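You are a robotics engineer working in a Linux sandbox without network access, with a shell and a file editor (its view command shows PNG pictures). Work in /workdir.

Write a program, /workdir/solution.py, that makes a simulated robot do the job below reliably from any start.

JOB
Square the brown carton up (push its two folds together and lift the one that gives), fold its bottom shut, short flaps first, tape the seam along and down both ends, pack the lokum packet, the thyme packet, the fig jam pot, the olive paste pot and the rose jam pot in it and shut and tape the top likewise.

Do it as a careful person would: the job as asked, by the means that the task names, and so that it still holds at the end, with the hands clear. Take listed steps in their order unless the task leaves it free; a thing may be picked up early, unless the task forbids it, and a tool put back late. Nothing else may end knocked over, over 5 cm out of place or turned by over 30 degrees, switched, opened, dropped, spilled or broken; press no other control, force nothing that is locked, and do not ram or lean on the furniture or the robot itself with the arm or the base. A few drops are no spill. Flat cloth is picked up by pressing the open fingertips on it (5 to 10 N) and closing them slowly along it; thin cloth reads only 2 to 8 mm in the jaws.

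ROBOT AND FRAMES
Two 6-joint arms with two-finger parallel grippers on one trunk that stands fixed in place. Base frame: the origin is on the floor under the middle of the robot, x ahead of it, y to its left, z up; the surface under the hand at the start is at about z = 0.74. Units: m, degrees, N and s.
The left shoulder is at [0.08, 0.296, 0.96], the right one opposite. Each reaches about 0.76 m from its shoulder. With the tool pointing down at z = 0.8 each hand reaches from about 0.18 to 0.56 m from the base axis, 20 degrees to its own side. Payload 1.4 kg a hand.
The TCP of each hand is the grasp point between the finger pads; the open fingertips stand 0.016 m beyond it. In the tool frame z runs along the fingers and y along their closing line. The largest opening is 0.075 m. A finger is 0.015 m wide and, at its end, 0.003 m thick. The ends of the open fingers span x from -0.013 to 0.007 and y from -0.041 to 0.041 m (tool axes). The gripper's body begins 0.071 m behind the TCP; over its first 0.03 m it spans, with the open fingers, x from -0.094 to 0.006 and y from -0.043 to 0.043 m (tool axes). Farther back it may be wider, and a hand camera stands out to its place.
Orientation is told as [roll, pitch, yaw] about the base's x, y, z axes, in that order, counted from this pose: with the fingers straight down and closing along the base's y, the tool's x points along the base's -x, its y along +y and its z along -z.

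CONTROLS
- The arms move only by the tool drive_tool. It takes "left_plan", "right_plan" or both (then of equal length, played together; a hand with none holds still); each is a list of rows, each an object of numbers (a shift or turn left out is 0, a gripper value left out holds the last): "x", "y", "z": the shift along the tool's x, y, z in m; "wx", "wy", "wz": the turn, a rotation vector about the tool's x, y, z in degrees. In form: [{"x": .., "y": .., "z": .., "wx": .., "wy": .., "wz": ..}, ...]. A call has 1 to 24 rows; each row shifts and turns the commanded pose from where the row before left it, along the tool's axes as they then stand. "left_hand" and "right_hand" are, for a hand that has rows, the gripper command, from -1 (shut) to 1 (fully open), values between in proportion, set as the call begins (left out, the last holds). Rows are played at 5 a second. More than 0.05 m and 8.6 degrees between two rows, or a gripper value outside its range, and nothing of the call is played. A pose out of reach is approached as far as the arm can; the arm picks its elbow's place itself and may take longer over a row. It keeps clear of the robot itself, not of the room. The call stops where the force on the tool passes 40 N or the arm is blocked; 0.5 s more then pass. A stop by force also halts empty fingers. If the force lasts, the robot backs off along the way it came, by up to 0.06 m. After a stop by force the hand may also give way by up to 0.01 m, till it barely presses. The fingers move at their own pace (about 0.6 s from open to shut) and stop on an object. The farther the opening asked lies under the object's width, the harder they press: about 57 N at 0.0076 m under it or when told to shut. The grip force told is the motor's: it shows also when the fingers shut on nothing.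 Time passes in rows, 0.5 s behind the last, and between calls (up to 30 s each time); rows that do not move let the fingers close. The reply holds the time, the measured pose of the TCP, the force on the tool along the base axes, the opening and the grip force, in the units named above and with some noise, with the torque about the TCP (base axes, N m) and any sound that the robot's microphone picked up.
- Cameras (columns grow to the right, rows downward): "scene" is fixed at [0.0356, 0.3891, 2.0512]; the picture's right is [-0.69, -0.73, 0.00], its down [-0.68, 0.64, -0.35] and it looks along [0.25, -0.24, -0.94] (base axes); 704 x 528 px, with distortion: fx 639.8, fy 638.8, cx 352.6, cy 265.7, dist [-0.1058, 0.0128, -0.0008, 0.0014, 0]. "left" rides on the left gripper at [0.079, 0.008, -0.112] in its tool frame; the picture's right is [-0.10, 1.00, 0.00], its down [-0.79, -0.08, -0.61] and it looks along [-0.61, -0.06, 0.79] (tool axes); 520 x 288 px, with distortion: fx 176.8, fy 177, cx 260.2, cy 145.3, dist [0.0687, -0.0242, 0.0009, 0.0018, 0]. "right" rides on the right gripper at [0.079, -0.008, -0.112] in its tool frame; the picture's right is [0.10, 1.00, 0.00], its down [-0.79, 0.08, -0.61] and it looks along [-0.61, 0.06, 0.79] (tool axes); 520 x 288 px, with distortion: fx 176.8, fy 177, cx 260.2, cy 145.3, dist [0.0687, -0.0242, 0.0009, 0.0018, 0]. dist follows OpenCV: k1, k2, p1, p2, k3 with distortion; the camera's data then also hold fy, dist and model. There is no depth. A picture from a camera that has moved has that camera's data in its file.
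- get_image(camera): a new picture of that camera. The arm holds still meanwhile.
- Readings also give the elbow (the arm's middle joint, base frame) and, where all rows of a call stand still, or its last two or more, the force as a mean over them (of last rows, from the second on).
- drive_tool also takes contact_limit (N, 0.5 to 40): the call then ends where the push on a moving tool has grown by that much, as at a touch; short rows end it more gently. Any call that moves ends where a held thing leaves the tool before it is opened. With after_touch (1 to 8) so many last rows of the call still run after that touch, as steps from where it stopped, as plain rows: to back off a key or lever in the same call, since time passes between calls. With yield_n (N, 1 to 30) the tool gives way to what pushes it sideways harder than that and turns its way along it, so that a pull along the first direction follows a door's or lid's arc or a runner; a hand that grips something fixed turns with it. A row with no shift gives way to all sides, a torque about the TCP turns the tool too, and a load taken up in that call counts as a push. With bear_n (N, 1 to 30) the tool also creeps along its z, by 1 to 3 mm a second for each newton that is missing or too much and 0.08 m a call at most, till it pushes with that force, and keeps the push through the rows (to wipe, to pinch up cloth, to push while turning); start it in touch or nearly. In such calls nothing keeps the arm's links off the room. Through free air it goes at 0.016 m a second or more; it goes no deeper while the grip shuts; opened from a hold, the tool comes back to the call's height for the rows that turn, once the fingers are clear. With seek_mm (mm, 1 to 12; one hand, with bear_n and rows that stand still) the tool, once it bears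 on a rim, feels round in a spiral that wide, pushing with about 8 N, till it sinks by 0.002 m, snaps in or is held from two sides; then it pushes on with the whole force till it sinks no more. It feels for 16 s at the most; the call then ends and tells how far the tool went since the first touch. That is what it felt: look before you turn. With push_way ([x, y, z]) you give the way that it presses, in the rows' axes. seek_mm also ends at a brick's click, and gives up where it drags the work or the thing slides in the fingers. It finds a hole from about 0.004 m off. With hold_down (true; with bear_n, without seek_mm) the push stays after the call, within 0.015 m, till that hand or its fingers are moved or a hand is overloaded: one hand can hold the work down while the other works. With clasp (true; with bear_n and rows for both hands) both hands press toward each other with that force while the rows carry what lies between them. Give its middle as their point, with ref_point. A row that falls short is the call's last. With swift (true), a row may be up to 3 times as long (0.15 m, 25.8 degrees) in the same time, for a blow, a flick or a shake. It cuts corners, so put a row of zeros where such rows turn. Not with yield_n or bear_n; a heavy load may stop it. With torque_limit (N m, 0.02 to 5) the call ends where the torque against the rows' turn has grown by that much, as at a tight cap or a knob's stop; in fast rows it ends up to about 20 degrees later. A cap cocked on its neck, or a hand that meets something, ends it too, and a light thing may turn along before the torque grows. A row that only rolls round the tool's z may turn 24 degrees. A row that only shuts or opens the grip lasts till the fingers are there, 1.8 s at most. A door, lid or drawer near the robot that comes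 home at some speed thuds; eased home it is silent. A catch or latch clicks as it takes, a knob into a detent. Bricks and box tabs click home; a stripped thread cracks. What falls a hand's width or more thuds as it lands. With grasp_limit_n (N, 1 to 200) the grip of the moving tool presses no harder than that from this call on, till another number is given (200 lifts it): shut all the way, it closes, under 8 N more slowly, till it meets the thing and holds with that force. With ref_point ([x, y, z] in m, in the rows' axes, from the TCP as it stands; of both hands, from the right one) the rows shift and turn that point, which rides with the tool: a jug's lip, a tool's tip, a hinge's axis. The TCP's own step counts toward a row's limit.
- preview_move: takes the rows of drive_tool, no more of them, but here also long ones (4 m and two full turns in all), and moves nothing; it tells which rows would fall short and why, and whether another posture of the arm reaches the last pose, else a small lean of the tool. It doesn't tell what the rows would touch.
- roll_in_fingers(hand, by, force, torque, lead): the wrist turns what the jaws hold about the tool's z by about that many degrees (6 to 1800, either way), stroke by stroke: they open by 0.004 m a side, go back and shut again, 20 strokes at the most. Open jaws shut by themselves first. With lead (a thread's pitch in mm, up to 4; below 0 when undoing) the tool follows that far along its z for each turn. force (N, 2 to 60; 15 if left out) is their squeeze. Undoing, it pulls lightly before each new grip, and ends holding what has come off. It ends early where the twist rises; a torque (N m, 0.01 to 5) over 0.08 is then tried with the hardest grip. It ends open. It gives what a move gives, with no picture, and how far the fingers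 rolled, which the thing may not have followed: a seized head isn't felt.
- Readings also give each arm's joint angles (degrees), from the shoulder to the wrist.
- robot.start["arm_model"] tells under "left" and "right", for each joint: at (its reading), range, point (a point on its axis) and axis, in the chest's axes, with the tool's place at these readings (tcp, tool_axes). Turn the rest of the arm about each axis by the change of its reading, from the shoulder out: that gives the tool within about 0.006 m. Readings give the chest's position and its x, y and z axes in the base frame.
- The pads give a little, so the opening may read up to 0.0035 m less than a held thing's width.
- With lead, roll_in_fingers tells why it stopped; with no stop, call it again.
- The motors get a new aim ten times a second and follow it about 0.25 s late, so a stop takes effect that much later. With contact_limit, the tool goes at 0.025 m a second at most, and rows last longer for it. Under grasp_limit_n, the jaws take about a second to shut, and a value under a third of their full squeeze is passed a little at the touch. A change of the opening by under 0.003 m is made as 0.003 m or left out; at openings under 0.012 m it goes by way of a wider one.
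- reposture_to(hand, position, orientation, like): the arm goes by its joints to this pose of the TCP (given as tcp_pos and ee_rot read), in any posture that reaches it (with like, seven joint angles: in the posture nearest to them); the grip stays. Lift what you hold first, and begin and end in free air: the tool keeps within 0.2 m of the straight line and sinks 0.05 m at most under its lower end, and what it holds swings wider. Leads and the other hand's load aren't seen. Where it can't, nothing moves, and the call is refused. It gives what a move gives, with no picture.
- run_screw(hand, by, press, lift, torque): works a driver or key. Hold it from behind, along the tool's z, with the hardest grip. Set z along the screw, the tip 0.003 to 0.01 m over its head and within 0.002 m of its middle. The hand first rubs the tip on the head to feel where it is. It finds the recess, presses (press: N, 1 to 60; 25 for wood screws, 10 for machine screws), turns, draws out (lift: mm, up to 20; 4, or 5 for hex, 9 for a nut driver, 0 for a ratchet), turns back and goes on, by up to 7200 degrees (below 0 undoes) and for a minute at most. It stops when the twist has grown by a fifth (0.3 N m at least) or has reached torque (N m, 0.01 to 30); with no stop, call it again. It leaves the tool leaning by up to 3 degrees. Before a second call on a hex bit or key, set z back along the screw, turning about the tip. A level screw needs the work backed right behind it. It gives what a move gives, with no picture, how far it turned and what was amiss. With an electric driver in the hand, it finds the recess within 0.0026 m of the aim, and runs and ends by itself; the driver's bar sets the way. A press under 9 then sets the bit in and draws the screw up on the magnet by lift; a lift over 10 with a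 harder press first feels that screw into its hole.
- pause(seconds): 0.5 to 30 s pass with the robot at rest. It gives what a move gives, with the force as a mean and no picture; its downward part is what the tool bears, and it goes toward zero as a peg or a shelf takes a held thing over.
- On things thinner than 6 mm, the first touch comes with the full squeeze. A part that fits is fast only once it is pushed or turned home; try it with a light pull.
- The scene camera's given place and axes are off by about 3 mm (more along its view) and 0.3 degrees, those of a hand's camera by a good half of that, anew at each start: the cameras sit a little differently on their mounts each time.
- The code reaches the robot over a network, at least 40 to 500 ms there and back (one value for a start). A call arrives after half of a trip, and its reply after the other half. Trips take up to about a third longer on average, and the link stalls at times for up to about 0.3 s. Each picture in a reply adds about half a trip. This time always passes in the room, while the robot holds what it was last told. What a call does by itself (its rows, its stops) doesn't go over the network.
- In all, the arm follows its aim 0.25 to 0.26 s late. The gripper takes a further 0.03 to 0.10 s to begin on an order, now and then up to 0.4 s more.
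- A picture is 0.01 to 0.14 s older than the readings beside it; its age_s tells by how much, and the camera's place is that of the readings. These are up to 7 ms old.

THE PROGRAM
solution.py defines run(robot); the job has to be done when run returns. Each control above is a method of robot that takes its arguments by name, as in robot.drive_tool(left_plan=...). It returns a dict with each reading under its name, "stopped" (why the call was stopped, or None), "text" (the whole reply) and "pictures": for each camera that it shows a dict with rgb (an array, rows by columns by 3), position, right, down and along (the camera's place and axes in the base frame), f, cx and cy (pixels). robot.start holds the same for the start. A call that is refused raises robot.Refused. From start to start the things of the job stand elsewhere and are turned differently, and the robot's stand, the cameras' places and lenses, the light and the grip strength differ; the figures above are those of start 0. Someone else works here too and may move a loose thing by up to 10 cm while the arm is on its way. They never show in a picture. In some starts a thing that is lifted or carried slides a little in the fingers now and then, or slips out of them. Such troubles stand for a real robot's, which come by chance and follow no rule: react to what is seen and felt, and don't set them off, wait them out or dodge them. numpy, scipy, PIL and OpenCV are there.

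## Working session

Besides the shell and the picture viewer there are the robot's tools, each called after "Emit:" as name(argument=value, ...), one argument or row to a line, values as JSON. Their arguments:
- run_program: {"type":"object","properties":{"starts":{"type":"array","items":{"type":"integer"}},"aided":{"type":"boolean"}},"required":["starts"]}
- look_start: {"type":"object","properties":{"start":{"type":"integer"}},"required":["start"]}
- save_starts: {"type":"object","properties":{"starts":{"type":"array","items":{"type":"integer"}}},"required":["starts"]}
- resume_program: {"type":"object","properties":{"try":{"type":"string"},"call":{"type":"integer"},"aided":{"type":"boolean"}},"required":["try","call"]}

Start 0 reads:
time: 0.0
left_tcp_pos: [0.3122, 0.244, 1.0248]
left_ee_rot: [0.5, -0.2, -0.1]
left_ft_force: [0.0, 0.1, -0.3]
left_wrist_torque: [0.04, 0.01, -0.01]
left_gripper_width: 0.075
left_grip_force: 0.1
left_joint angles: [11.0, 7.0, 0.0, 86.8, 86.1, 90.5, 10.9]
left_elbow: [0.1109, 0.2898, 1.222]
right_tcp_pos: [0.2697, -0.046, 0.9523]
right_ee_rot: [-0.2, -0.2, 0.2]
right_ft_force: [0.6, -0.4, 0.2]
right_wrist_torque: [0.0, 0.03, 0.03]
right_gripper_width: 0.075
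right_grip_force: 0.0
right_joint angles: [45.2, 19.3, 0.0, 88.2, 72.5, 90.3, 45.0]
right_elbow: [0.1362, -0.224, 1.2088]
chest position: [-0.0001, 0.0, 0.96]
chest axes: [[1.0, 0.0, 0.0], [0.0, 1.0, 0.0], [0.0, 0.0, 1.0]]
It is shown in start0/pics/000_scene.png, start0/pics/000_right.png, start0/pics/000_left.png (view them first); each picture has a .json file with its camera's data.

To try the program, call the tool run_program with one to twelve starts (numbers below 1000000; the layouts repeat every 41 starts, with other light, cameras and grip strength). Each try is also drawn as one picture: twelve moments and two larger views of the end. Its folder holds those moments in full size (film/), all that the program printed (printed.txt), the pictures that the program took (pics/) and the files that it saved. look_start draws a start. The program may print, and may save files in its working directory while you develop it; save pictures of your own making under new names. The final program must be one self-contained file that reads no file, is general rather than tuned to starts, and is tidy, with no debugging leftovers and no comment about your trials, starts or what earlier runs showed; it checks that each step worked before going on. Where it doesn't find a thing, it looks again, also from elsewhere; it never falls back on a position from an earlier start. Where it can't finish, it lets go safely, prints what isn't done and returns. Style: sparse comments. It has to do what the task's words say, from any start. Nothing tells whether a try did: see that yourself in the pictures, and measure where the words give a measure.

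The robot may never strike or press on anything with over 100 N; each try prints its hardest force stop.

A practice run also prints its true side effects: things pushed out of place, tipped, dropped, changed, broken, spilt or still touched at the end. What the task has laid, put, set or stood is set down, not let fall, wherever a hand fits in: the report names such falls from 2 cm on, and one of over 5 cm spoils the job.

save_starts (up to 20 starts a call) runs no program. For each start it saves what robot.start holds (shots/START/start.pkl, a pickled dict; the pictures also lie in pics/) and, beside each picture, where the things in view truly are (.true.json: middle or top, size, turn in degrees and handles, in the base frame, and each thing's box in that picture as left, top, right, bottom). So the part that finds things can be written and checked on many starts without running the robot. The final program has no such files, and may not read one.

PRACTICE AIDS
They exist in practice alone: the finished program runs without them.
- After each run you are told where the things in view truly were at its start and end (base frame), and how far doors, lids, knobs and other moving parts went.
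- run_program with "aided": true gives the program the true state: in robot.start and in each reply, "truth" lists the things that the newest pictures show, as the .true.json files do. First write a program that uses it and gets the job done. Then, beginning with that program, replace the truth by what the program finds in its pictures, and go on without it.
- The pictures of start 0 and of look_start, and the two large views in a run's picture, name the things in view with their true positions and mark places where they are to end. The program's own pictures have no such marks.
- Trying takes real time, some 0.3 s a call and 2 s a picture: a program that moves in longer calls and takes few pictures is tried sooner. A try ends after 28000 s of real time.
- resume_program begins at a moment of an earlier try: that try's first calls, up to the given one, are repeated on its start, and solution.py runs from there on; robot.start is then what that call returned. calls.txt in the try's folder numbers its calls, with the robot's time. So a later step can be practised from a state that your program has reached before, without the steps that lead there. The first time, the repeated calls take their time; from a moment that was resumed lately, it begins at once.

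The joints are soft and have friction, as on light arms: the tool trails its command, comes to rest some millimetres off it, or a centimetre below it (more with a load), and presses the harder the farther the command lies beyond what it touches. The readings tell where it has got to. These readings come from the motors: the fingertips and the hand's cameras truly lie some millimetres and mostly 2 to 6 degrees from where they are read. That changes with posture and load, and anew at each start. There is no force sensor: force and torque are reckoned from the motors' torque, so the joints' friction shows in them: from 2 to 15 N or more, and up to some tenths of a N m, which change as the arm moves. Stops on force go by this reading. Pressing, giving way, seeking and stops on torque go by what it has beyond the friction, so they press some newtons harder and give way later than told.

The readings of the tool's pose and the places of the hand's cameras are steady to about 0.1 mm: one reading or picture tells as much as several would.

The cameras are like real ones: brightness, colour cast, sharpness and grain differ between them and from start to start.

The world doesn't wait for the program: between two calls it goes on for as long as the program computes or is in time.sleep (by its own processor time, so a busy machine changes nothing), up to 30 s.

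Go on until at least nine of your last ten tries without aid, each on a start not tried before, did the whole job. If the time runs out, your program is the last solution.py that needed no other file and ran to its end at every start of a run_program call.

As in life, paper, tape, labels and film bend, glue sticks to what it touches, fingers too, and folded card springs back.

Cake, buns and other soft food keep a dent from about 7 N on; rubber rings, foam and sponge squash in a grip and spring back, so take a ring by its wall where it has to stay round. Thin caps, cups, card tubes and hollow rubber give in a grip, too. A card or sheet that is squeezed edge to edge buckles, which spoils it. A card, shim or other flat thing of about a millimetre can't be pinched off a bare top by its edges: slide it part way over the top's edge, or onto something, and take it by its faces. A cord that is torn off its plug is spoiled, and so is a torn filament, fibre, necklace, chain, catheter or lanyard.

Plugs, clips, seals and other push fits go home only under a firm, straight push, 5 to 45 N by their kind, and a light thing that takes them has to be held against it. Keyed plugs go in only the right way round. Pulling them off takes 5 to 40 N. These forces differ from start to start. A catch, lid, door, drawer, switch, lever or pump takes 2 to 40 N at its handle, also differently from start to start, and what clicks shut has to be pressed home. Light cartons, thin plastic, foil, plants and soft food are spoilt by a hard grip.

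```bash
cd /workdir; ls -laR . | head -50; cat start0/pics/*.json; nproc; free -g; python3 -V; pip list 2>/dev/null
```

```text
.:
total 16
drwxr-xr-x  4 agent agent 4096 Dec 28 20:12 .
drwxr-xr-x 22 root  root  4096 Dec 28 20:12 ..
drwxr-xr-x  2 agent agent 4096 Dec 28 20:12 pics
drwxr-xr-x  3 agent agent 4096 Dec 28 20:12 start0

./pics:
total 8
drwxr-xr-x 2 agent agent 4096 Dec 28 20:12 .
drwxr-xr-x 4 agent agent 4096 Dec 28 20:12 ..

./start0:
total 12
drwxr-xr-x 3 agent agent 4096 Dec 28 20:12 .
drwxr-xr-x 4 agent agent 4096 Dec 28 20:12 ..
drwxr-xr-x 2 agent agent 4096 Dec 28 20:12 pics

./start0/pics:
total 996
drwxr-xr-x 2 agent agent   4096 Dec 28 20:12 .
drwxr-xr-x 3 agent agent   4096 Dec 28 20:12 ..
-rw-r--r-- 1 agent agent    277 Jan  1  1970 000_left.json
-rw-r--r-- 1 agent agent 218931 Jan  1  1970 000_left.png
-rw-r--r-- 1 agent agent    275 Jan  1  1970 000_right.json
-rw-r--r-- 1 agent agent 268694 Jan  1  1970 000_right.png
-rw-r--r-- 1 agent agent    277 Jan  1  1970 000_scene.json
-rw-r--r-- 1 agent agent 506009 Jan  1  1970 000_scene.png
{"position": [0.2325, 0.2519, 1.1377], "right": [0.0987, 0.9951, 0.0092], "down": [0.7845, -0.0834, 0.6146], "along": [0.6123, -0.0534, -0.7888], "f": 176.8, "cx": 260.2, "cy": 145.3, "fy": 177.0, "dist": [0.0687, -0.0242, 0.0009, 0.0018, 0], "model": "radial", "age_s": 0.027}{"position": [0.1905, -0.0536, 1.0644], "right": [-0.101, 0.9949, -0.0033], "down": [0.784, 0.0816, 0.6153], "along": [0.6124, 0.0597, -0.7882], "f": 176.8, "cx": 260.2, "cy": 145.3, "fy": 177.0, "dist": [0.0687, -0.0242, 0.0009, 0.0018, 0], "model": "radial", "age_s": 0.04}{"position": [0.0356, 0.3891, 2.0512], "right": [-0.685, -0.7286, 0.0], "down": [-0.6835, 0.6425, -0.3465], "along": [0.2524, -0.2373, -0.9381], "f": 639.8, "cx": 352.6, "cy":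 265.7, "fy": 638.8, "dist": [-0.1058, 0.0128, -0.0008, 0.0014, 0], "model": "radial", "age_s": 0.039}2
               total        used        free      shared  buff/cache   available
Mem:               3           0           3           0           0           3
Swap:              0           0           0
Python 3.13.15
```

View /workdir/start0/pics/000_scene.png

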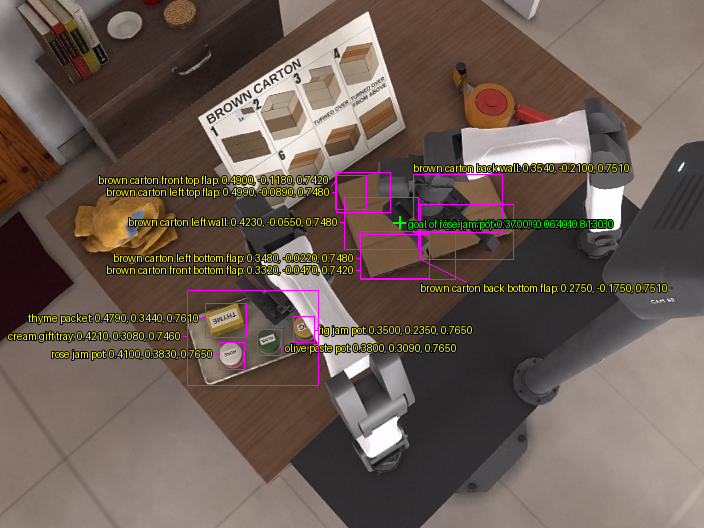

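View /workdir/start0/pics/000_right.png

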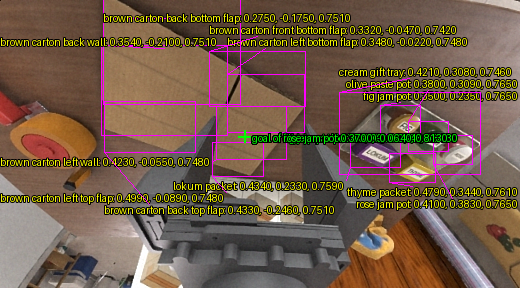

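View /workdir/start0/pics/000_left.png

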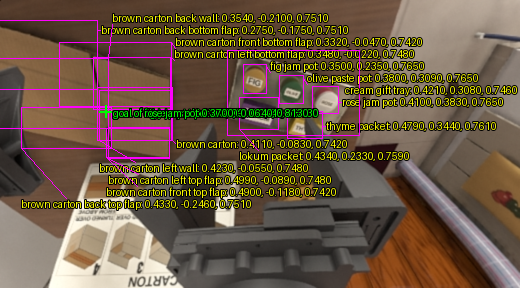

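Emit:
save_starts(
  starts=[0,1,2,3,4,5,6,7,8,9,10,11,12,13,14,15,16,17,18,19],
)

```text
shots/0: start.pkl, pics/000_scene.true.json, pics/000_right.true.json, pics/000_left.true.json
shots/1: start.pkl, pics/000_scene.true.json, pics/000_right.true.json, pics/000_left.true.json
shots/2: start.pkl, pics/000_scene.true.json, pics/000_right.true.json, pics/000_left.true.json
shots/3: start.pkl, pics/000_scene.true.json, pics/000_right.true.json, pics/000_left.true.json
shots/4: start.pkl, pics/000_scene.true.json, pics/000_right.true.json, pics/000_left.true.json
shots/5: start.pkl, pics/000_scene.true.json, pics/000_right.true.json, pics/000_left.true.json
shots/6: start.pkl, pics/000_scene.true.json, pics/000_right.true.json, pics/000_left.true.json
shots/7: start.pkl, pics/000_scene.true.json, pics/000_right.true.json, pics/000_left.true.json
shots/8: start.pkl, pics/000_scene.true.json, pics/000_right.true.json, pics/000_left.true.json
shots/9: start.pkl, pics/000_scene.true.json, pics/000_right.true.json, pics/000_left.true.json
shots/10: start.pkl, pics/000_scene.true.json, pics/000_right.true.json, pics/000_left.true.json
shots/11: start.pkl, pics/000_scene.true.json, pics/000_right.true.json, pics/000_left.true.json
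shots/12: start.pkl, pics/000_scene.true.json, pics/000_right.true.json, pics/000_left.true.json
shots/13: start.pkl, pics/000_scene.true.json, pics/000_right.true.json, pics/000_left.true.json
shots/14: start.pkl, pics/000_scene.true.json, pics/000_right.true.json, pics/000_left.true.json
shots/15: start.pkl, pics/000_scene.true.json, pics/000_right.true.json, pics/000_left.true.json
shots/16: start.pkl, pics/000_scene.true.json, pics/000_right.true.json, pics/000_left.true.json
shots/17: start.pkl, pics/000_scene.true.json, pics/000_right.true.json, pics/000_left.true.json
shots/18: start.pkl, pics/000_scene.true.json, pics/000_right.true.json, pics/000_left.true.json
shots/19: start.pkl, pics/000_scene.true.json, pics/000_right.true.json, pics/000_left.true.json
```

```bash
cd /workdir; ls -R shots | head -40; cat shots/0/pics/*scene.true.json; python3 -c "
import numpy, scipy, cv2, PIL
print(numpy.__version__, scipy.__version__, cv2.__version__, PIL.__version__)
"; python3 -c "import matplotlib; print(matplotlib.__version__)"; python3 -c "import mujoco"
```

```text
shots:
0
1
10
11
12
13
14
15
16
17
18
19
2
3
4
5
6
7
8
9

shots/0:
pics
start.pkl

shots/0/pics:
000_left.json
000_left.png
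000_left.true.json
000_right.json
000_right.png
000_right.true.json
000_scene.json
000_scene.png
000_scene.true.json

shots/1:
pics
start.pkl
{"time_s": 0.0, "things": [{"name": "brown carton", "centre": [0.411, -0.083, 0.742], "size": [0.2, 0.101, 0.004], "yaw": -114.0, "tilt": 0, "foot_top_z": [0.74, 0.743]}, {"name": "lokum packet", "centre": [0.434, 0.233, 0.759], "size": [0.08, 0.046, 0.03], "yaw": 68.0, "tilt": 0, "foot_top_z": [0.744, 0.774]}, {"name": "brown carton inside", "top": [0.37, -0.064, 0.813], "size": [0.188, 0.128], "yaw": -114.0}, {"name": "thyme packet", "centre": [0.479, 0.344, 0.761], "size": [0.07, 0.044, 0.034], "yaw": 68.0, "tilt": 0, "foot_top_z": [0.744, 0.778], "box": [205, 303, 246, 337]}, {"name": "fig jam pot", "centre": [0.35, 0.235, 0.765], "size": [0.046, 0.046, 0.043], "yaw": 68.0, "tilt": 0, "foot_top_z": [0.744, 0.787], "box": [293, 316, 314, 342]}, {"name": "olive paste pot", "centre": [0.38, 0.309, 0.765], "size": [0.046, 0.046, 0.043], "yaw": 68.0, "tilt": 0, "foot_top_z": [0.744, 0.787], "box": [257, 329, 281, 355]}, {"name": "rose jam pot", "centre": [0.41, 0.383, 0.765], "size": [0.046, 0.046, 0.043], "yaw": 68.0, "tilt": 0, "foot_top_z": [0.744, 0.787], "box": [219, 342, 244, 369]}, {"name": "brown carton left bottom flap", "centre": [0.348, -0.022, 0.748], "handles": [[0.314, -0.031, 0.749]], "moves": "turns", "axis": [-0.41, -0.91, 0.03], "pivot": [0.381, -0.036, 0.748], "now": 0.0, "shut_open": [90.0, 0.0], "box": [360, 234, 429, 278]}, {"name": "brown carton front bottom flap", "centre": [0.332, -0.047, 0.742], "handles": [[0.321, -0.007, 0.742]], "moves": "turns", "axis": [0.41, 0.91, 0.0], "pivot": [0.365, -0.062, 0.742], "now": 0.0, "shut_open": [90.0, 0.0], "box": [360, 231, 455, 279]}, {"name": "brown carton back bottom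 flap", "centre": [0.275, -0.175, 0.751], "handles": [[0.237, -0.194, 0.751]], "moves": "turns", "axis": [-0.41, -0.91, 0.0], "pivot": [0.308, -0.19, 0.751], "now": 0.0, "shut_open": [90.0, 0.0], "box": [420, 204, 513, 259]}, {"name": "brown carton left wall", "centre": [0.423, -0.055, 0.748], "moves": "turns", "axis": [-0.91, 0.41, 0.0], "pivot": [0.395, -0.119, 0.749], "now": 2.0, "shut_open": [90.0, 0.0], "box": [344, 197, 418, 249]}, {"name": "brown carton back wall", "centre": [0.354, -0.21, 0.751], "moves": "turns", "axis": [-0.91, 0.41, 0.0], "pivot": [0.313, -0.302, 0.749], "now": 178.0, "shut_open": [90.0, 0.0], "box": [413, 174, 502, 232]}, {"name": "cream gift tray", "centre": [0.421, 0.308, 0.746], "size": [0.27, 0.15, 0.012], "yaw": 68.0, "tilt": 0, "foot_top_z": [0.74, 0.752], "box": [187, 290, 318, 385]}, {"name": "brown carton left top flap", "centre": [0.499, -0.089, 0.748], "handles": [[0.524, -0.1, 0.748]], "moves": "turns", "axis": [0.41, 0.91, -0.03], "pivot": [0.466, -0.074, 0.748], "now": 0.0, "shut_open": [90.0, 0.0], "box": [336, 172, 390, 212]}, {"name": "brown carton front top flap", "centre": [0.49, -0.118, 0.742], "handles": [[0.515, -0.129, 0.742]], "moves": "turns", "axis": [-0.41, -0.91, 0.0], "pivot": [0.457, -0.103, 0.742], "now": 0.0, "shut_open": [90.0, 0.0], "box": [335, 175, 366, 209]}, {"name": "brown carton back top flap", "centre": [0.433, -0.246, 0.751], "handles": [[0.458, -0.257, 0.751]], "moves": "turns", "axis": [0.41, 0.91, 0.0], "pivot": [0.4, -0.231, 0.751], "now": 0.0, "shut_open": [90.0, 0.0]}]}2.3.5 1.16.1 4.12.0 12.3.0Traceback (most recent call last):
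  File "<string>", line 1, in <module>
    import matplotlib; print(matplotlib.__version__)
    ^^^^^^^^^^^^^^^^^
ModuleNotFoundError: No module named 'matplotlib'
```

```bash
cd /workdir; python3 - <<'E'
import pickle, json, numpy as np
s=pickle.load(open('shots/0/start.pkl','rb'))
for k,v in s.items():
    if k=='pictures':
        for c,p in v.items():
            print(c,{a:(b.shape if hasattr(b,'shape') and a=='rgb' else b) for a,b in p.items()})
    else: print(k,repr(v))
for c in ['left','right']:
    print(c)
    for t in json.load(open(f'shots/0/pics/000_{c}.true.json'))['things']: print('  ',t)
E
python3 -c "import mujoco; print(mujoco.__version__)"; which gcc g++ cc
```

```text
stopped None
text 'time: 0.0\nleft_tcp_pos: [0.3122, 0.244, 1.0248]\nleft_ee_rot: [0.5, -0.2, -0.1]\nleft_ft_force: [0.0, 0.1, -0.3]\nleft_wrist_torque: [0.04, 0.01, -0.01]\nleft_gripper_width: 0.075\nleft_grip_force: 0.1\nleft_joint angles: [11.0, 7.0, 0.0, 86.8, 86.1, 90.5, 10.9]\nleft_elbow: [0.1109, 0.2898, 1.222]\nright_tcp_pos: [0.2697, -0.046, 0.9523]\nright_ee_rot: [-0.2, -0.2, 0.2]\nright_ft_force: [0.6, -0.4, 0.2]\nright_wrist_torque: [0.0, 0.03, 0.03]\nright_gripper_width: 0.075\nright_grip_force: 0.0\nright_joint angles: [45.2, 19.3, 0.0, 88.2, 72.5, 90.3, 45.0]\nright_elbow: [0.1362, -0.224, 1.2088]\nchest position: [-0.0001, 0.0, 0.96]\nchest axes: [[1.0, 0.0, 0.0], [0.0, 1.0, 0.0], [0.0, 0.0, 1.0]]'
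time 0.0
left_tcp_pos [0.3122, 0.244, 1.0248]
left_ee_rot [0.5, -0.2, -0.1]
left_ft_force [0.0, 0.1, -0.3]
left_wrist_torque [0.04, 0.01, -0.01]
left_gripper_width 0.075
left_grip_force 0.1
left_joint angles [11.0, 7.0, 0.0, 86.8, 86.1, 90.5, 10.9]
left_elbow [0.1109, 0.2898, 1.222]
right_tcp_pos [0.2697, -0.046, 0.9523]
right_ee_rot [-0.2, -0.2, 0.2]
right_ft_force [0.6, -0.4, 0.2]
right_wrist_torque [0.0, 0.03, 0.03]
right_gripper_width 0.075
right_grip_force 0.0
right_joint angles [45.2, 19.3, 0.0, 88.2, 72.5, 90.3, 45.0]
right_elbow [0.1362, -0.224, 1.2088]
chest position [-0.0001, 0.0, 0.96]
chest axes [[1.0, 0.0, 0.0], [0.0, 1.0, 0.0], [0.0, 0.0, 1.0]]
scene {'position': array([0.0356, 0.3891, 2.0512]), 'right': array([-0.685 , -0.7286,  0.    ]), 'down': array([-0.6835,  0.6425, -0.3465]), 'along': array([ 0.2524, -0.2373, -0.9381]), 'f': 639.8, 'cx': 352.6, 'cy': 265.7, 'fy': 638.8, 'dist': array([-0.1058,  0.0128, -0.0008,  0.0014,  0.    ]), 'model': 'radial', 'age_s': 0.039, 'rgb': (528, 704, 3)}
right {'position': array([ 0.1905, -0.0536,  1.0644]), 'right': array([-0.101 ,  0.9949, -0.0033]), 'down': array([0.784 , 0.0816, 0.6153]), 'along': array([ 0.6124,  0.0597, -0.7882]), 'f': 176.8, 'cx': 260.2, 'cy': 145.3, 'fy': 177.0, 'dist': array([ 0.0687, -0.0242,  0.0009,  0.0018,  0.    ]), 'model': 'radial', 'age_s': 0.04, 'rgb': (288, 520, 3)}
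left {'position': array([0.2325, 0.2519, 1.1377]), 'right': array([0.0987, 0.9951, 0.0092]), 'down': array([ 0.7845, -0.0834,  0.6146]), 'along': array([ 0.6123, -0.0534, -0.7888]), 'f': 176.8, 'cx': 260.2, 'cy': 145.3, 'fy': 177.0, 'dist': array([ 0.0687, -0.0242,  0.0009,  0.0018,  0.    ]), 'model': 'radial', 'age_s': 0.027, 'rgb': (288, 520, 3)}
arm_model {'left': {'at': [11.0, 7.05, 0.0, 86.78, 86.06, 90.53, 10.93], 'range': [[-148.0, 173.0], [-88.0, 118.0], [0.0, 0.0], [2.0, 175.0], [-88.0, 88.0], [2.0, 178.0], [-118.0, 118.0]], 'point': [[0.06, 0.3, -0.0409], [0.0796, 0.2962, 0.0], [0.0796, 0.2962, 0.0], [0.1114, 0.29, 0.262], [0.3553, 0.2425, 0.3055], [0.3942, 0.235, 0.2316], [0.3556, 0.2429, 0.1962]], 'axis': [[0.0, 0.0, -1.0], [0.1909, 0.9816, 0.0], [0.0, 0.0, 0.0], [0.1909, 0.9816, 0.0], [0.1909, 0.9816, 0.0], [0.9816, -0.1909, 0.002], [-0.0037, -0.0087, 1.0]], 'slides': [False, False, False, False, False, False, False], 'tcp': [0.3121, 0.244, 0.065], 'tool_axes': [[-1.0, 0.0013, -0.0037], [0.0013, 1.0, 0.0087], [0.0037, 0.0087, -1.0]]}, 'right': {'at': [45.21, 19.3, 0.0, 88.19, 72.45, 90.28, 45.02], 'range': [[-148.0, 173.0], [-88.0, 118.0], [0.0, 0.0], [2.0, 175.0], [-88.0, 88.0], [2.0, 178.0], [-118.0, 118.0]], 'point': [[0.06, -0.3, -0.0409], [0.0741, -0.2858, 0.0], [0.0741, -0.2858, 0.0], [0.1356, -0.2238, 0.2492], [0.3129, -0.0452, 0.2327], [0.3408, -0.0171, 0.1588], [0.3131, -0.0453, 0.1234]], 'axis': [[0.0, 0.0, 1.0], [-0.7097, 0.7045, 0.0], [0.0, 0.0, 0.0], [-0.7097, 0.7045, 0.0], [-0.7097, 0.7045, 0.0], [-0.7045, -0.7097, -0.0009], [0.0041, -0.0028, -1.0]], 'slides': [False, False, False, False, False, False, False], 'tcp': [0.2696, -0.0458, -0.0078], 'tool_axes': [[-1.0, -0.0035, -0.0041], [-0.0035, 1.0, -0.0028], [0.0041, -0.0028, -1.0]]}}
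left
   {'name': 'brown carton', 'centre': [0.411, -0.083, 0.742], 'size': [0.2, 0.101, 0.004], 'yaw': -114.0, 'tilt': 0, 'foot_top_z': [0.74, 0.743], 'box': [97, 87, 172, 140]}
   {'name': 'lokum packet', 'centre': [0.434, 0.233, 0.759], 'size': [0.08, 0.046, 0.03], 'yaw': 68.0, 'tilt': 0, 'foot_top_z': [0.744, 0.774], 'box': [239, 97, 278, 129]}
   {'name': 'brown carton inside', 'top': [0.37, -0.064, 0.813], 'size': [0.188, 0.128], 'yaw': -114.0}
   {'name': 'thyme packet', 'centre': [0.479, 0.344, 0.761], 'size': [0.07, 0.044, 0.034], 'yaw': 68.0, 'tilt': 0, 'foot_top_z': [0.744, 0.778], 'box': [287, 111, 322, 138]}
   {'name': 'fig jam pot', 'centre': [0.35, 0.235, 0.765], 'size': [0.046, 0.046, 0.043], 'yaw': 68.0, 'tilt': 0, 'foot_top_z': [0.744, 0.787], 'box': [243, 64, 266, 93]}
   {'name': 'olive paste pot', 'centre': [0.38, 0.309, 0.765], 'size': [0.046, 0.046, 0.043], 'yaw': 68.0, 'tilt': 0, 'foot_top_z': [0.744, 0.787], 'box': [279, 75, 303, 103]}
   {'name': 'rose jam pot', 'centre': [0.41, 0.383, 0.765], 'size': [0.046, 0.046, 0.043], 'yaw': 68.0, 'tilt': 0, 'foot_top_z': [0.744, 0.787], 'box': [312, 86, 338, 113]}
   {'name': 'brown carton left bottom flap', 'centre': [0.348, -0.022, 0.748], 'handles': [[0.314, -0.031, 0.749]], 'moves': 'turns', 'axis': [-0.41, -0.91, 0.03], 'pivot': [0.381, -0.036, 0.748], 'now': 0.0, 'shut_open': [90.0, 0.0], 'box': [93, 57, 170, 109]}
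   {'name': 'brown carton front bottom flap', 'centre': [0.332, -0.047, 0.742], 'handles': [[0.321, -0.007, 0.742]], 'moves': 'turns', 'axis': [0.41, 0.91, 0.0], 'pivot': [0.365, -0.062, 0.742], 'now': 0.0, 'shut_open': [90.0, 0.0], 'box': [59, 42, 171, 106]}
   {'name': 'brown carton back bottom flap', 'centre': [0.275, -0.175, 0.751], 'handles': [[0.237, -0.194, 0.751]], 'moves': 'turns', 'axis': [-0.41, -0.91, 0.0], 'pivot': [0.308, -0.19, 0.751], 'now': 0.0, 'shut_open': [90.0, 0.0], 'box': [-10, 20, 97, 89]}
   {'name': 'brown carton left wall', 'centre': [0.423, -0.055, 0.748], 'moves': 'turns', 'axis': [-0.91, 0.41, 0.0], 'pivot': [0.395, -0.119, 0.749], 'now': 2.0, 'shut_open': [90.0, 0.0], 'box': [99, 90, 171, 140]}
   {'name': 'brown carton back wall', 'centre': [0.354, -0.21, 0.751], 'moves': 'turns', 'axis': [-0.91, 0.41, 0.0], 'pivot': [0.313, -0.302, 0.749], 'now': 178.0, 'shut_open': [90.0, 0.0], 'box': [-12, 58, 108, 128]}
   {'name': 'cream gift tray', 'centre': [0.421, 0.308, 0.746], 'size': [0.27, 0.15, 0.012], 'yaw': 68.0, 'tilt': 0, 'foot_top_z': [0.74, 0.752], 'box': [227, 50, 359, 135]}
   {'name': 'brown carton left top flap', 'centre': [0.499, -0.089, 0.748], 'handles': [[0.524, -0.1, 0.748]], 'moves': 'turns', 'axis': [0.41, 0.91, -0.03], 'pivot': [0.466, -0.074, 0.748], 'now': 0.0, 'shut_open': [90.0, 0.0], 'box': [108, 127, 169, 158]}
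   {'name': 'brown carton front top flap', 'centre': [0.49, -0.118, 0.742], 'handles': [[0.515, -0.129, 0.742]], 'moves': 'turns', 'axis': [-0.41, -0.91, 0.0], 'pivot': [0.457, -0.103, 0.742], 'now': 0.0, 'shut_open': [90.0, 0.0], 'box': [106, 128, 169, 157]}
   {'name': 'brown carton back top flap', 'centre': [0.433, -0.246, 0.751], 'handles': [[0.458, -0.257, 0.751]], 'moves': 'turns', 'axis': [0.41, 0.91, 0.0], 'pivot': [0.4, -0.231, 0.751], 'now': 0.0, 'shut_open': [90.0, 0.0], 'box': [21, 107, 111, 148]}
right
   {'name': 'brown carton', 'centre': [0.411, -0.083, 0.742], 'size': [0.2, 0.101, 0.004], 'yaw': -114.0, 'tilt': 0, 'foot_top_z': [0.74, 0.743]}
   {'name': 'lokum packet', 'centre': [0.434, 0.233, 0.759], 'size': [0.08, 0.046, 0.03], 'yaw': 68.0, 'tilt': 0, 'foot_top_z': [0.744, 0.774], 'box': [350, 134, 400, 167]}
   {'name': 'brown carton inside', 'top': [0.37, -0.064, 0.813], 'size': [0.188, 0.128], 'yaw': -114.0}
   {'name': 'thyme packet', 'centre': [0.479, 0.344, 0.761], 'size': [0.07, 0.044, 0.034], 'yaw': 68.0, 'tilt': 0, 'foot_top_z': [0.744, 0.778], 'box': [389, 153, 435, 182]}
   {'name': 'fig jam pot', 'centre': [0.35, 0.235, 0.765], 'size': [0.046, 0.046, 0.043], 'yaw': 68.0, 'tilt': 0, 'foot_top_z': [0.744, 0.787], 'box': [380, 105, 420, 137]}
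   {'name': 'olive paste pot', 'centre': [0.38, 0.309, 0.765], 'size': [0.046, 0.046, 0.043], 'yaw': 68.0, 'tilt': 0, 'foot_top_z': [0.744, 0.787], 'box': [408, 121, 448, 151]}
   {'name': 'rose jam pot', 'centre': [0.41, 0.383, 0.765], 'size': [0.046, 0.046, 0.043], 'yaw': 68.0, 'tilt': 0, 'foot_top_z': [0.744, 0.787], 'box': [433, 135, 472, 164]}
   {'name': 'brown carton left bottom flap', 'centre': [0.348, -0.022, 0.748], 'handles': [[0.314, -0.031, 0.749]], 'moves': 'turns', 'axis': [-0.41, -0.91, 0.03], 'pivot': [0.381, -0.036, 0.748], 'now': 0.0, 'shut_open': [90.0, 0.0], 'box': [227, 74, 304, 132]}
   {'name': 'brown carton front bottom flap', 'centre': [0.332, -0.047, 0.742], 'handles': [[0.321, -0.007, 0.742]], 'moves': 'turns', 'axis': [0.41, 0.91, 0.0], 'pivot': [0.365, -0.062, 0.742], 'now': 0.0, 'shut_open': [90.0, 0.0], 'box': [209, 51, 305, 106]}
   {'name': 'brown carton back bottom flap', 'centre': [0.275, -0.175, 0.751], 'handles': [[0.237, -0.194, 0.751]], 'moves': 'turns', 'axis': [-0.41, -0.91, 0.0], 'pivot': [0.308, -0.19, 0.751], 'now': 0.0, 'shut_open': [90.0, 0.0], 'box': [103, -7, 240, 104]}
   {'name': 'brown carton left wall', 'centre': [0.423, -0.055, 0.748], 'moves': 'turns', 'axis': [-0.91, 0.41, 0.0], 'pivot': [0.395, -0.119, 0.749], 'now': 2.0, 'shut_open': [90.0, 0.0], 'box': [216, 106, 286, 159]}
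   {'name': 'brown carton back wall', 'centre': [0.354, -0.21, 0.751], 'moves': 'turns', 'axis': [-0.91, 0.41, 0.0], 'pivot': [0.313, -0.302, 0.749], 'now': 178.0, 'shut_open': [90.0, 0.0], 'box': [101, 45, 227, 135]}
   {'name': 'cream gift tray', 'centre': [0.421, 0.308, 0.746], 'size': [0.27, 0.15, 0.012], 'yaw': 68.0, 'tilt': 0, 'foot_top_z': [0.74, 0.752], 'box': [339, 92, 480, 174]}
   {'name': 'brown carton left top flap', 'centre': [0.499, -0.089, 0.748], 'handles': [[0.524, -0.1, 0.748]], 'moves': 'turns', 'axis': [0.41, 0.91, -0.03], 'pivot': [0.466, -0.074, 0.748], 'now': 0.0, 'shut_open': [90.0, 0.0], 'box': [212, 142, 263, 176]}
   {'name': 'brown carton front top flap', 'centre': [0.49, -0.118, 0.742], 'handles': [[0.515, -0.129, 0.742]], 'moves': 'turns', 'axis': [-0.41, -0.91, 0.0], 'pivot': [0.457, -0.103, 0.742], 'now': 0.0, 'shut_open': [90.0, 0.0]}
   {'name': 'brown carton back top flap', 'centre': [0.433, -0.246, 0.751], 'handles': [[0.458, -0.257, 0.751]], 'moves': 'turns', 'axis': [0.41, 0.91, 0.0], 'pivot': [0.4, -0.231, 0.751], 'now': 0.0, 'shut_open': [90.0, 0.0], 'box': [104, 101, 195, 152]}
3.10.0which: no gcc in (/usr/local/sbin:/usr/local/bin:/usr/sbin:/usr/bin:/sbin:/bin)
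which: no g++ in (/usr/local/sbin:/usr/local/bin:/usr/sbin:/usr/bin:/sbin:/bin)
which: no cc in (/usr/local/sbin:/usr/local/bin:/usr/sbin:/usr/bin:/sbin:/bin)
```

```bash
cd /workdir; mkdir -p v; python3 - <<'E'
import cv2, numpy as np
im=cv2.imread('shots/0/pics/000_scene.png')
cv2.imwrite('v/a.png',cv2.resize(im,None,fx=2,fy=2,interpolation=cv2.INTER_CUBIC))
c=im[0:240,180:430]
cv2.imwrite('v/b.png',cv2.resize(c,None,fx=5,fy=5,interpolation=cv2.INTER_CUBIC))
E
```

```text
(no output)
```

View /workdir/v/a.png

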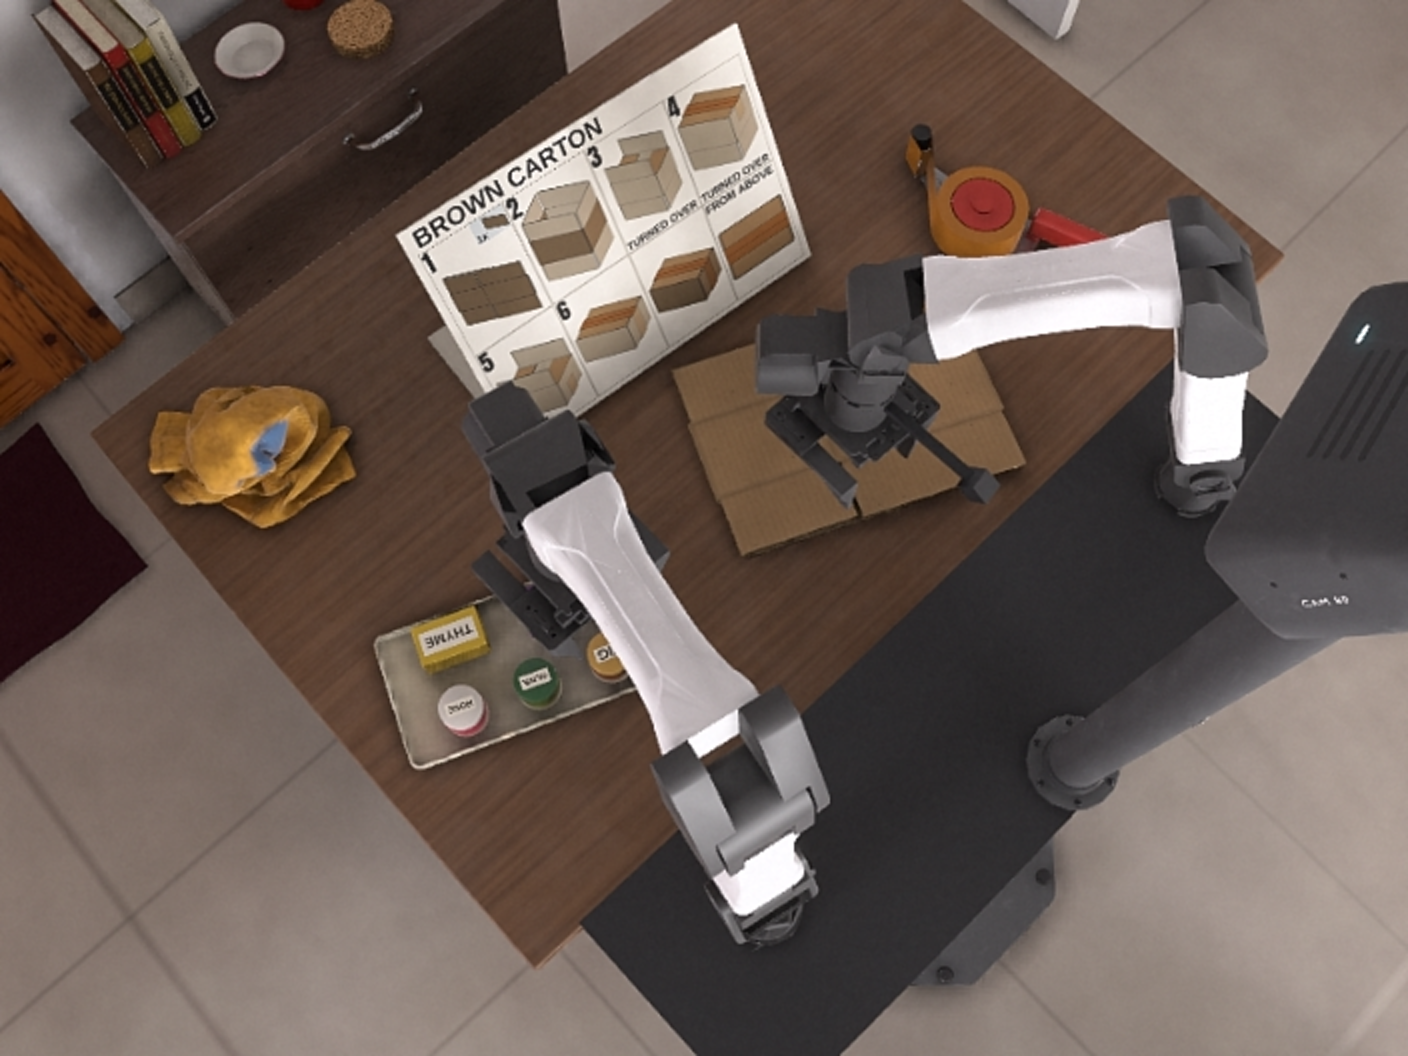

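View /workdir/v/b.png

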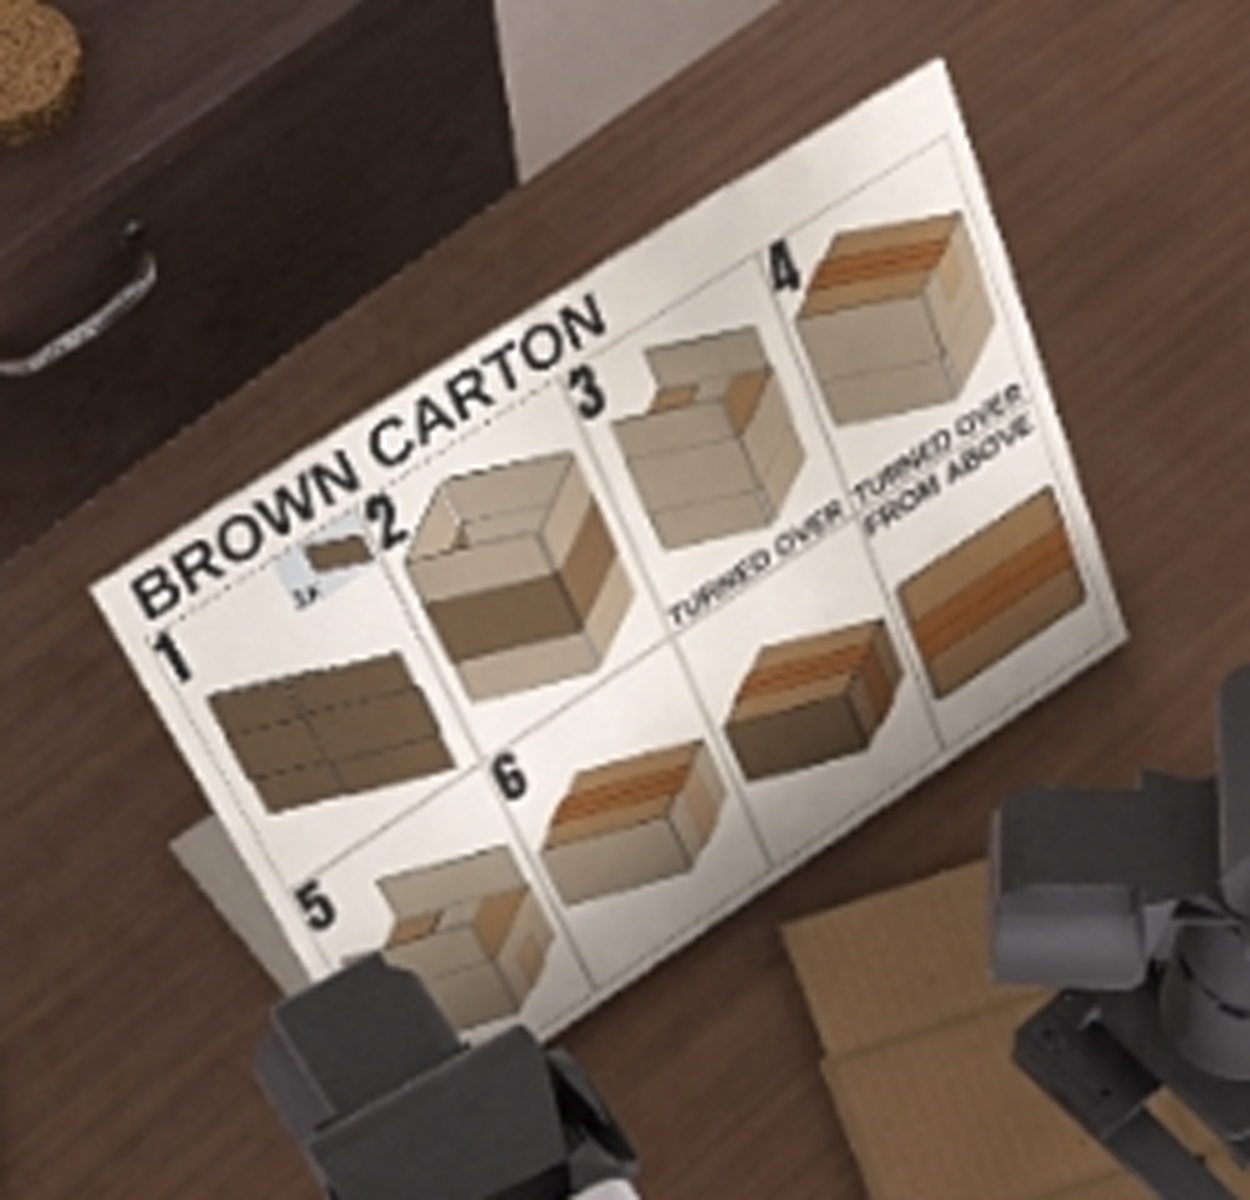

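Emit:
save_starts(
  starts=[20,21,22,23,24,25,26,27,28,29,30,31,32,33,34,35,36,37,38,39],
)

```text
shots/20: start.pkl, pics/000_scene.true.json, pics/000_right.true.json, pics/000_left.true.json
shots/21: start.pkl, pics/000_scene.true.json, pics/000_right.true.json, pics/000_left.true.json
shots/22: start.pkl, pics/000_scene.true.json, pics/000_right.true.json, pics/000_left.true.json
shots/23: start.pkl, pics/000_scene.true.json, pics/000_right.true.json, pics/000_left.true.json
shots/24: start.pkl, pics/000_scene.true.json, pics/000_right.true.json, pics/000_left.true.json
shots/25: start.pkl, pics/000_scene.true.json, pics/000_right.true.json, pics/000_left.true.json
shots/26: start.pkl, pics/000_scene.true.json, pics/000_right.true.json, pics/000_left.true.json
shots/27: start.pkl, pics/000_scene.true.json, pics/000_right.true.json, pics/000_left.true.json
shots/28: start.pkl, pics/000_scene.true.json, pics/000_right.true.json, pics/000_left.true.json
shots/29: start.pkl, pics/000_scene.true.json, pics/000_right.true.json, pics/000_left.true.json
shots/30: start.pkl, pics/000_scene.true.json, pics/000_right.true.json, pics/000_left.true.json
shots/31: start.pkl, pics/000_scene.true.json, pics/000_right.true.json, pics/000_left.true.json
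shots/32: start.pkl, pics/000_scene.true.json, pics/000_right.true.json, pics/000_left.true.json
shots/33: start.pkl, pics/000_scene.true.json, pics/000_right.true.json, pics/000_left.true.json
shots/34: start.pkl, pics/000_scene.true.json, pics/000_right.true.json, pics/000_left.true.json
shots/35: start.pkl, pics/000_scene.true.json, pics/000_right.true.json, pics/000_left.true.json
shots/36: start.pkl, pics/000_scene.true.json, pics/000_right.true.json, pics/000_left.true.json
shots/37: start.pkl, pics/000_scene.true.json, pics/000_right.true.json, pics/000_left.true.json
shots/38: start.pkl, pics/000_scene.true.json, pics/000_right.true.json, pics/000_left.true.json
shots/39: start.pkl, pics/000_scene.true.json, pics/000_right.true.json, pics/000_left.true.json
```

```bash
cd /workdir; python3 - <<'E'
import cv2, numpy as np
for k in range(3):
    ims=[]
    for i in range(1+k*6,7+k*6):
        im=cv2.imread(f'shots/{i}/pics/000_scene.png')
        im=cv2.resize(im,(704,528))
        cv2.putText(im,str(i),(10,30),0,1,(0,255,255),2)
        ims.append(im)
    cv2.imwrite(f'v/m{k}.png',np.vstack([np.hstack(ims[:3]),np.hstack(ims[3:])]))
E
```

```text
(no output)
```

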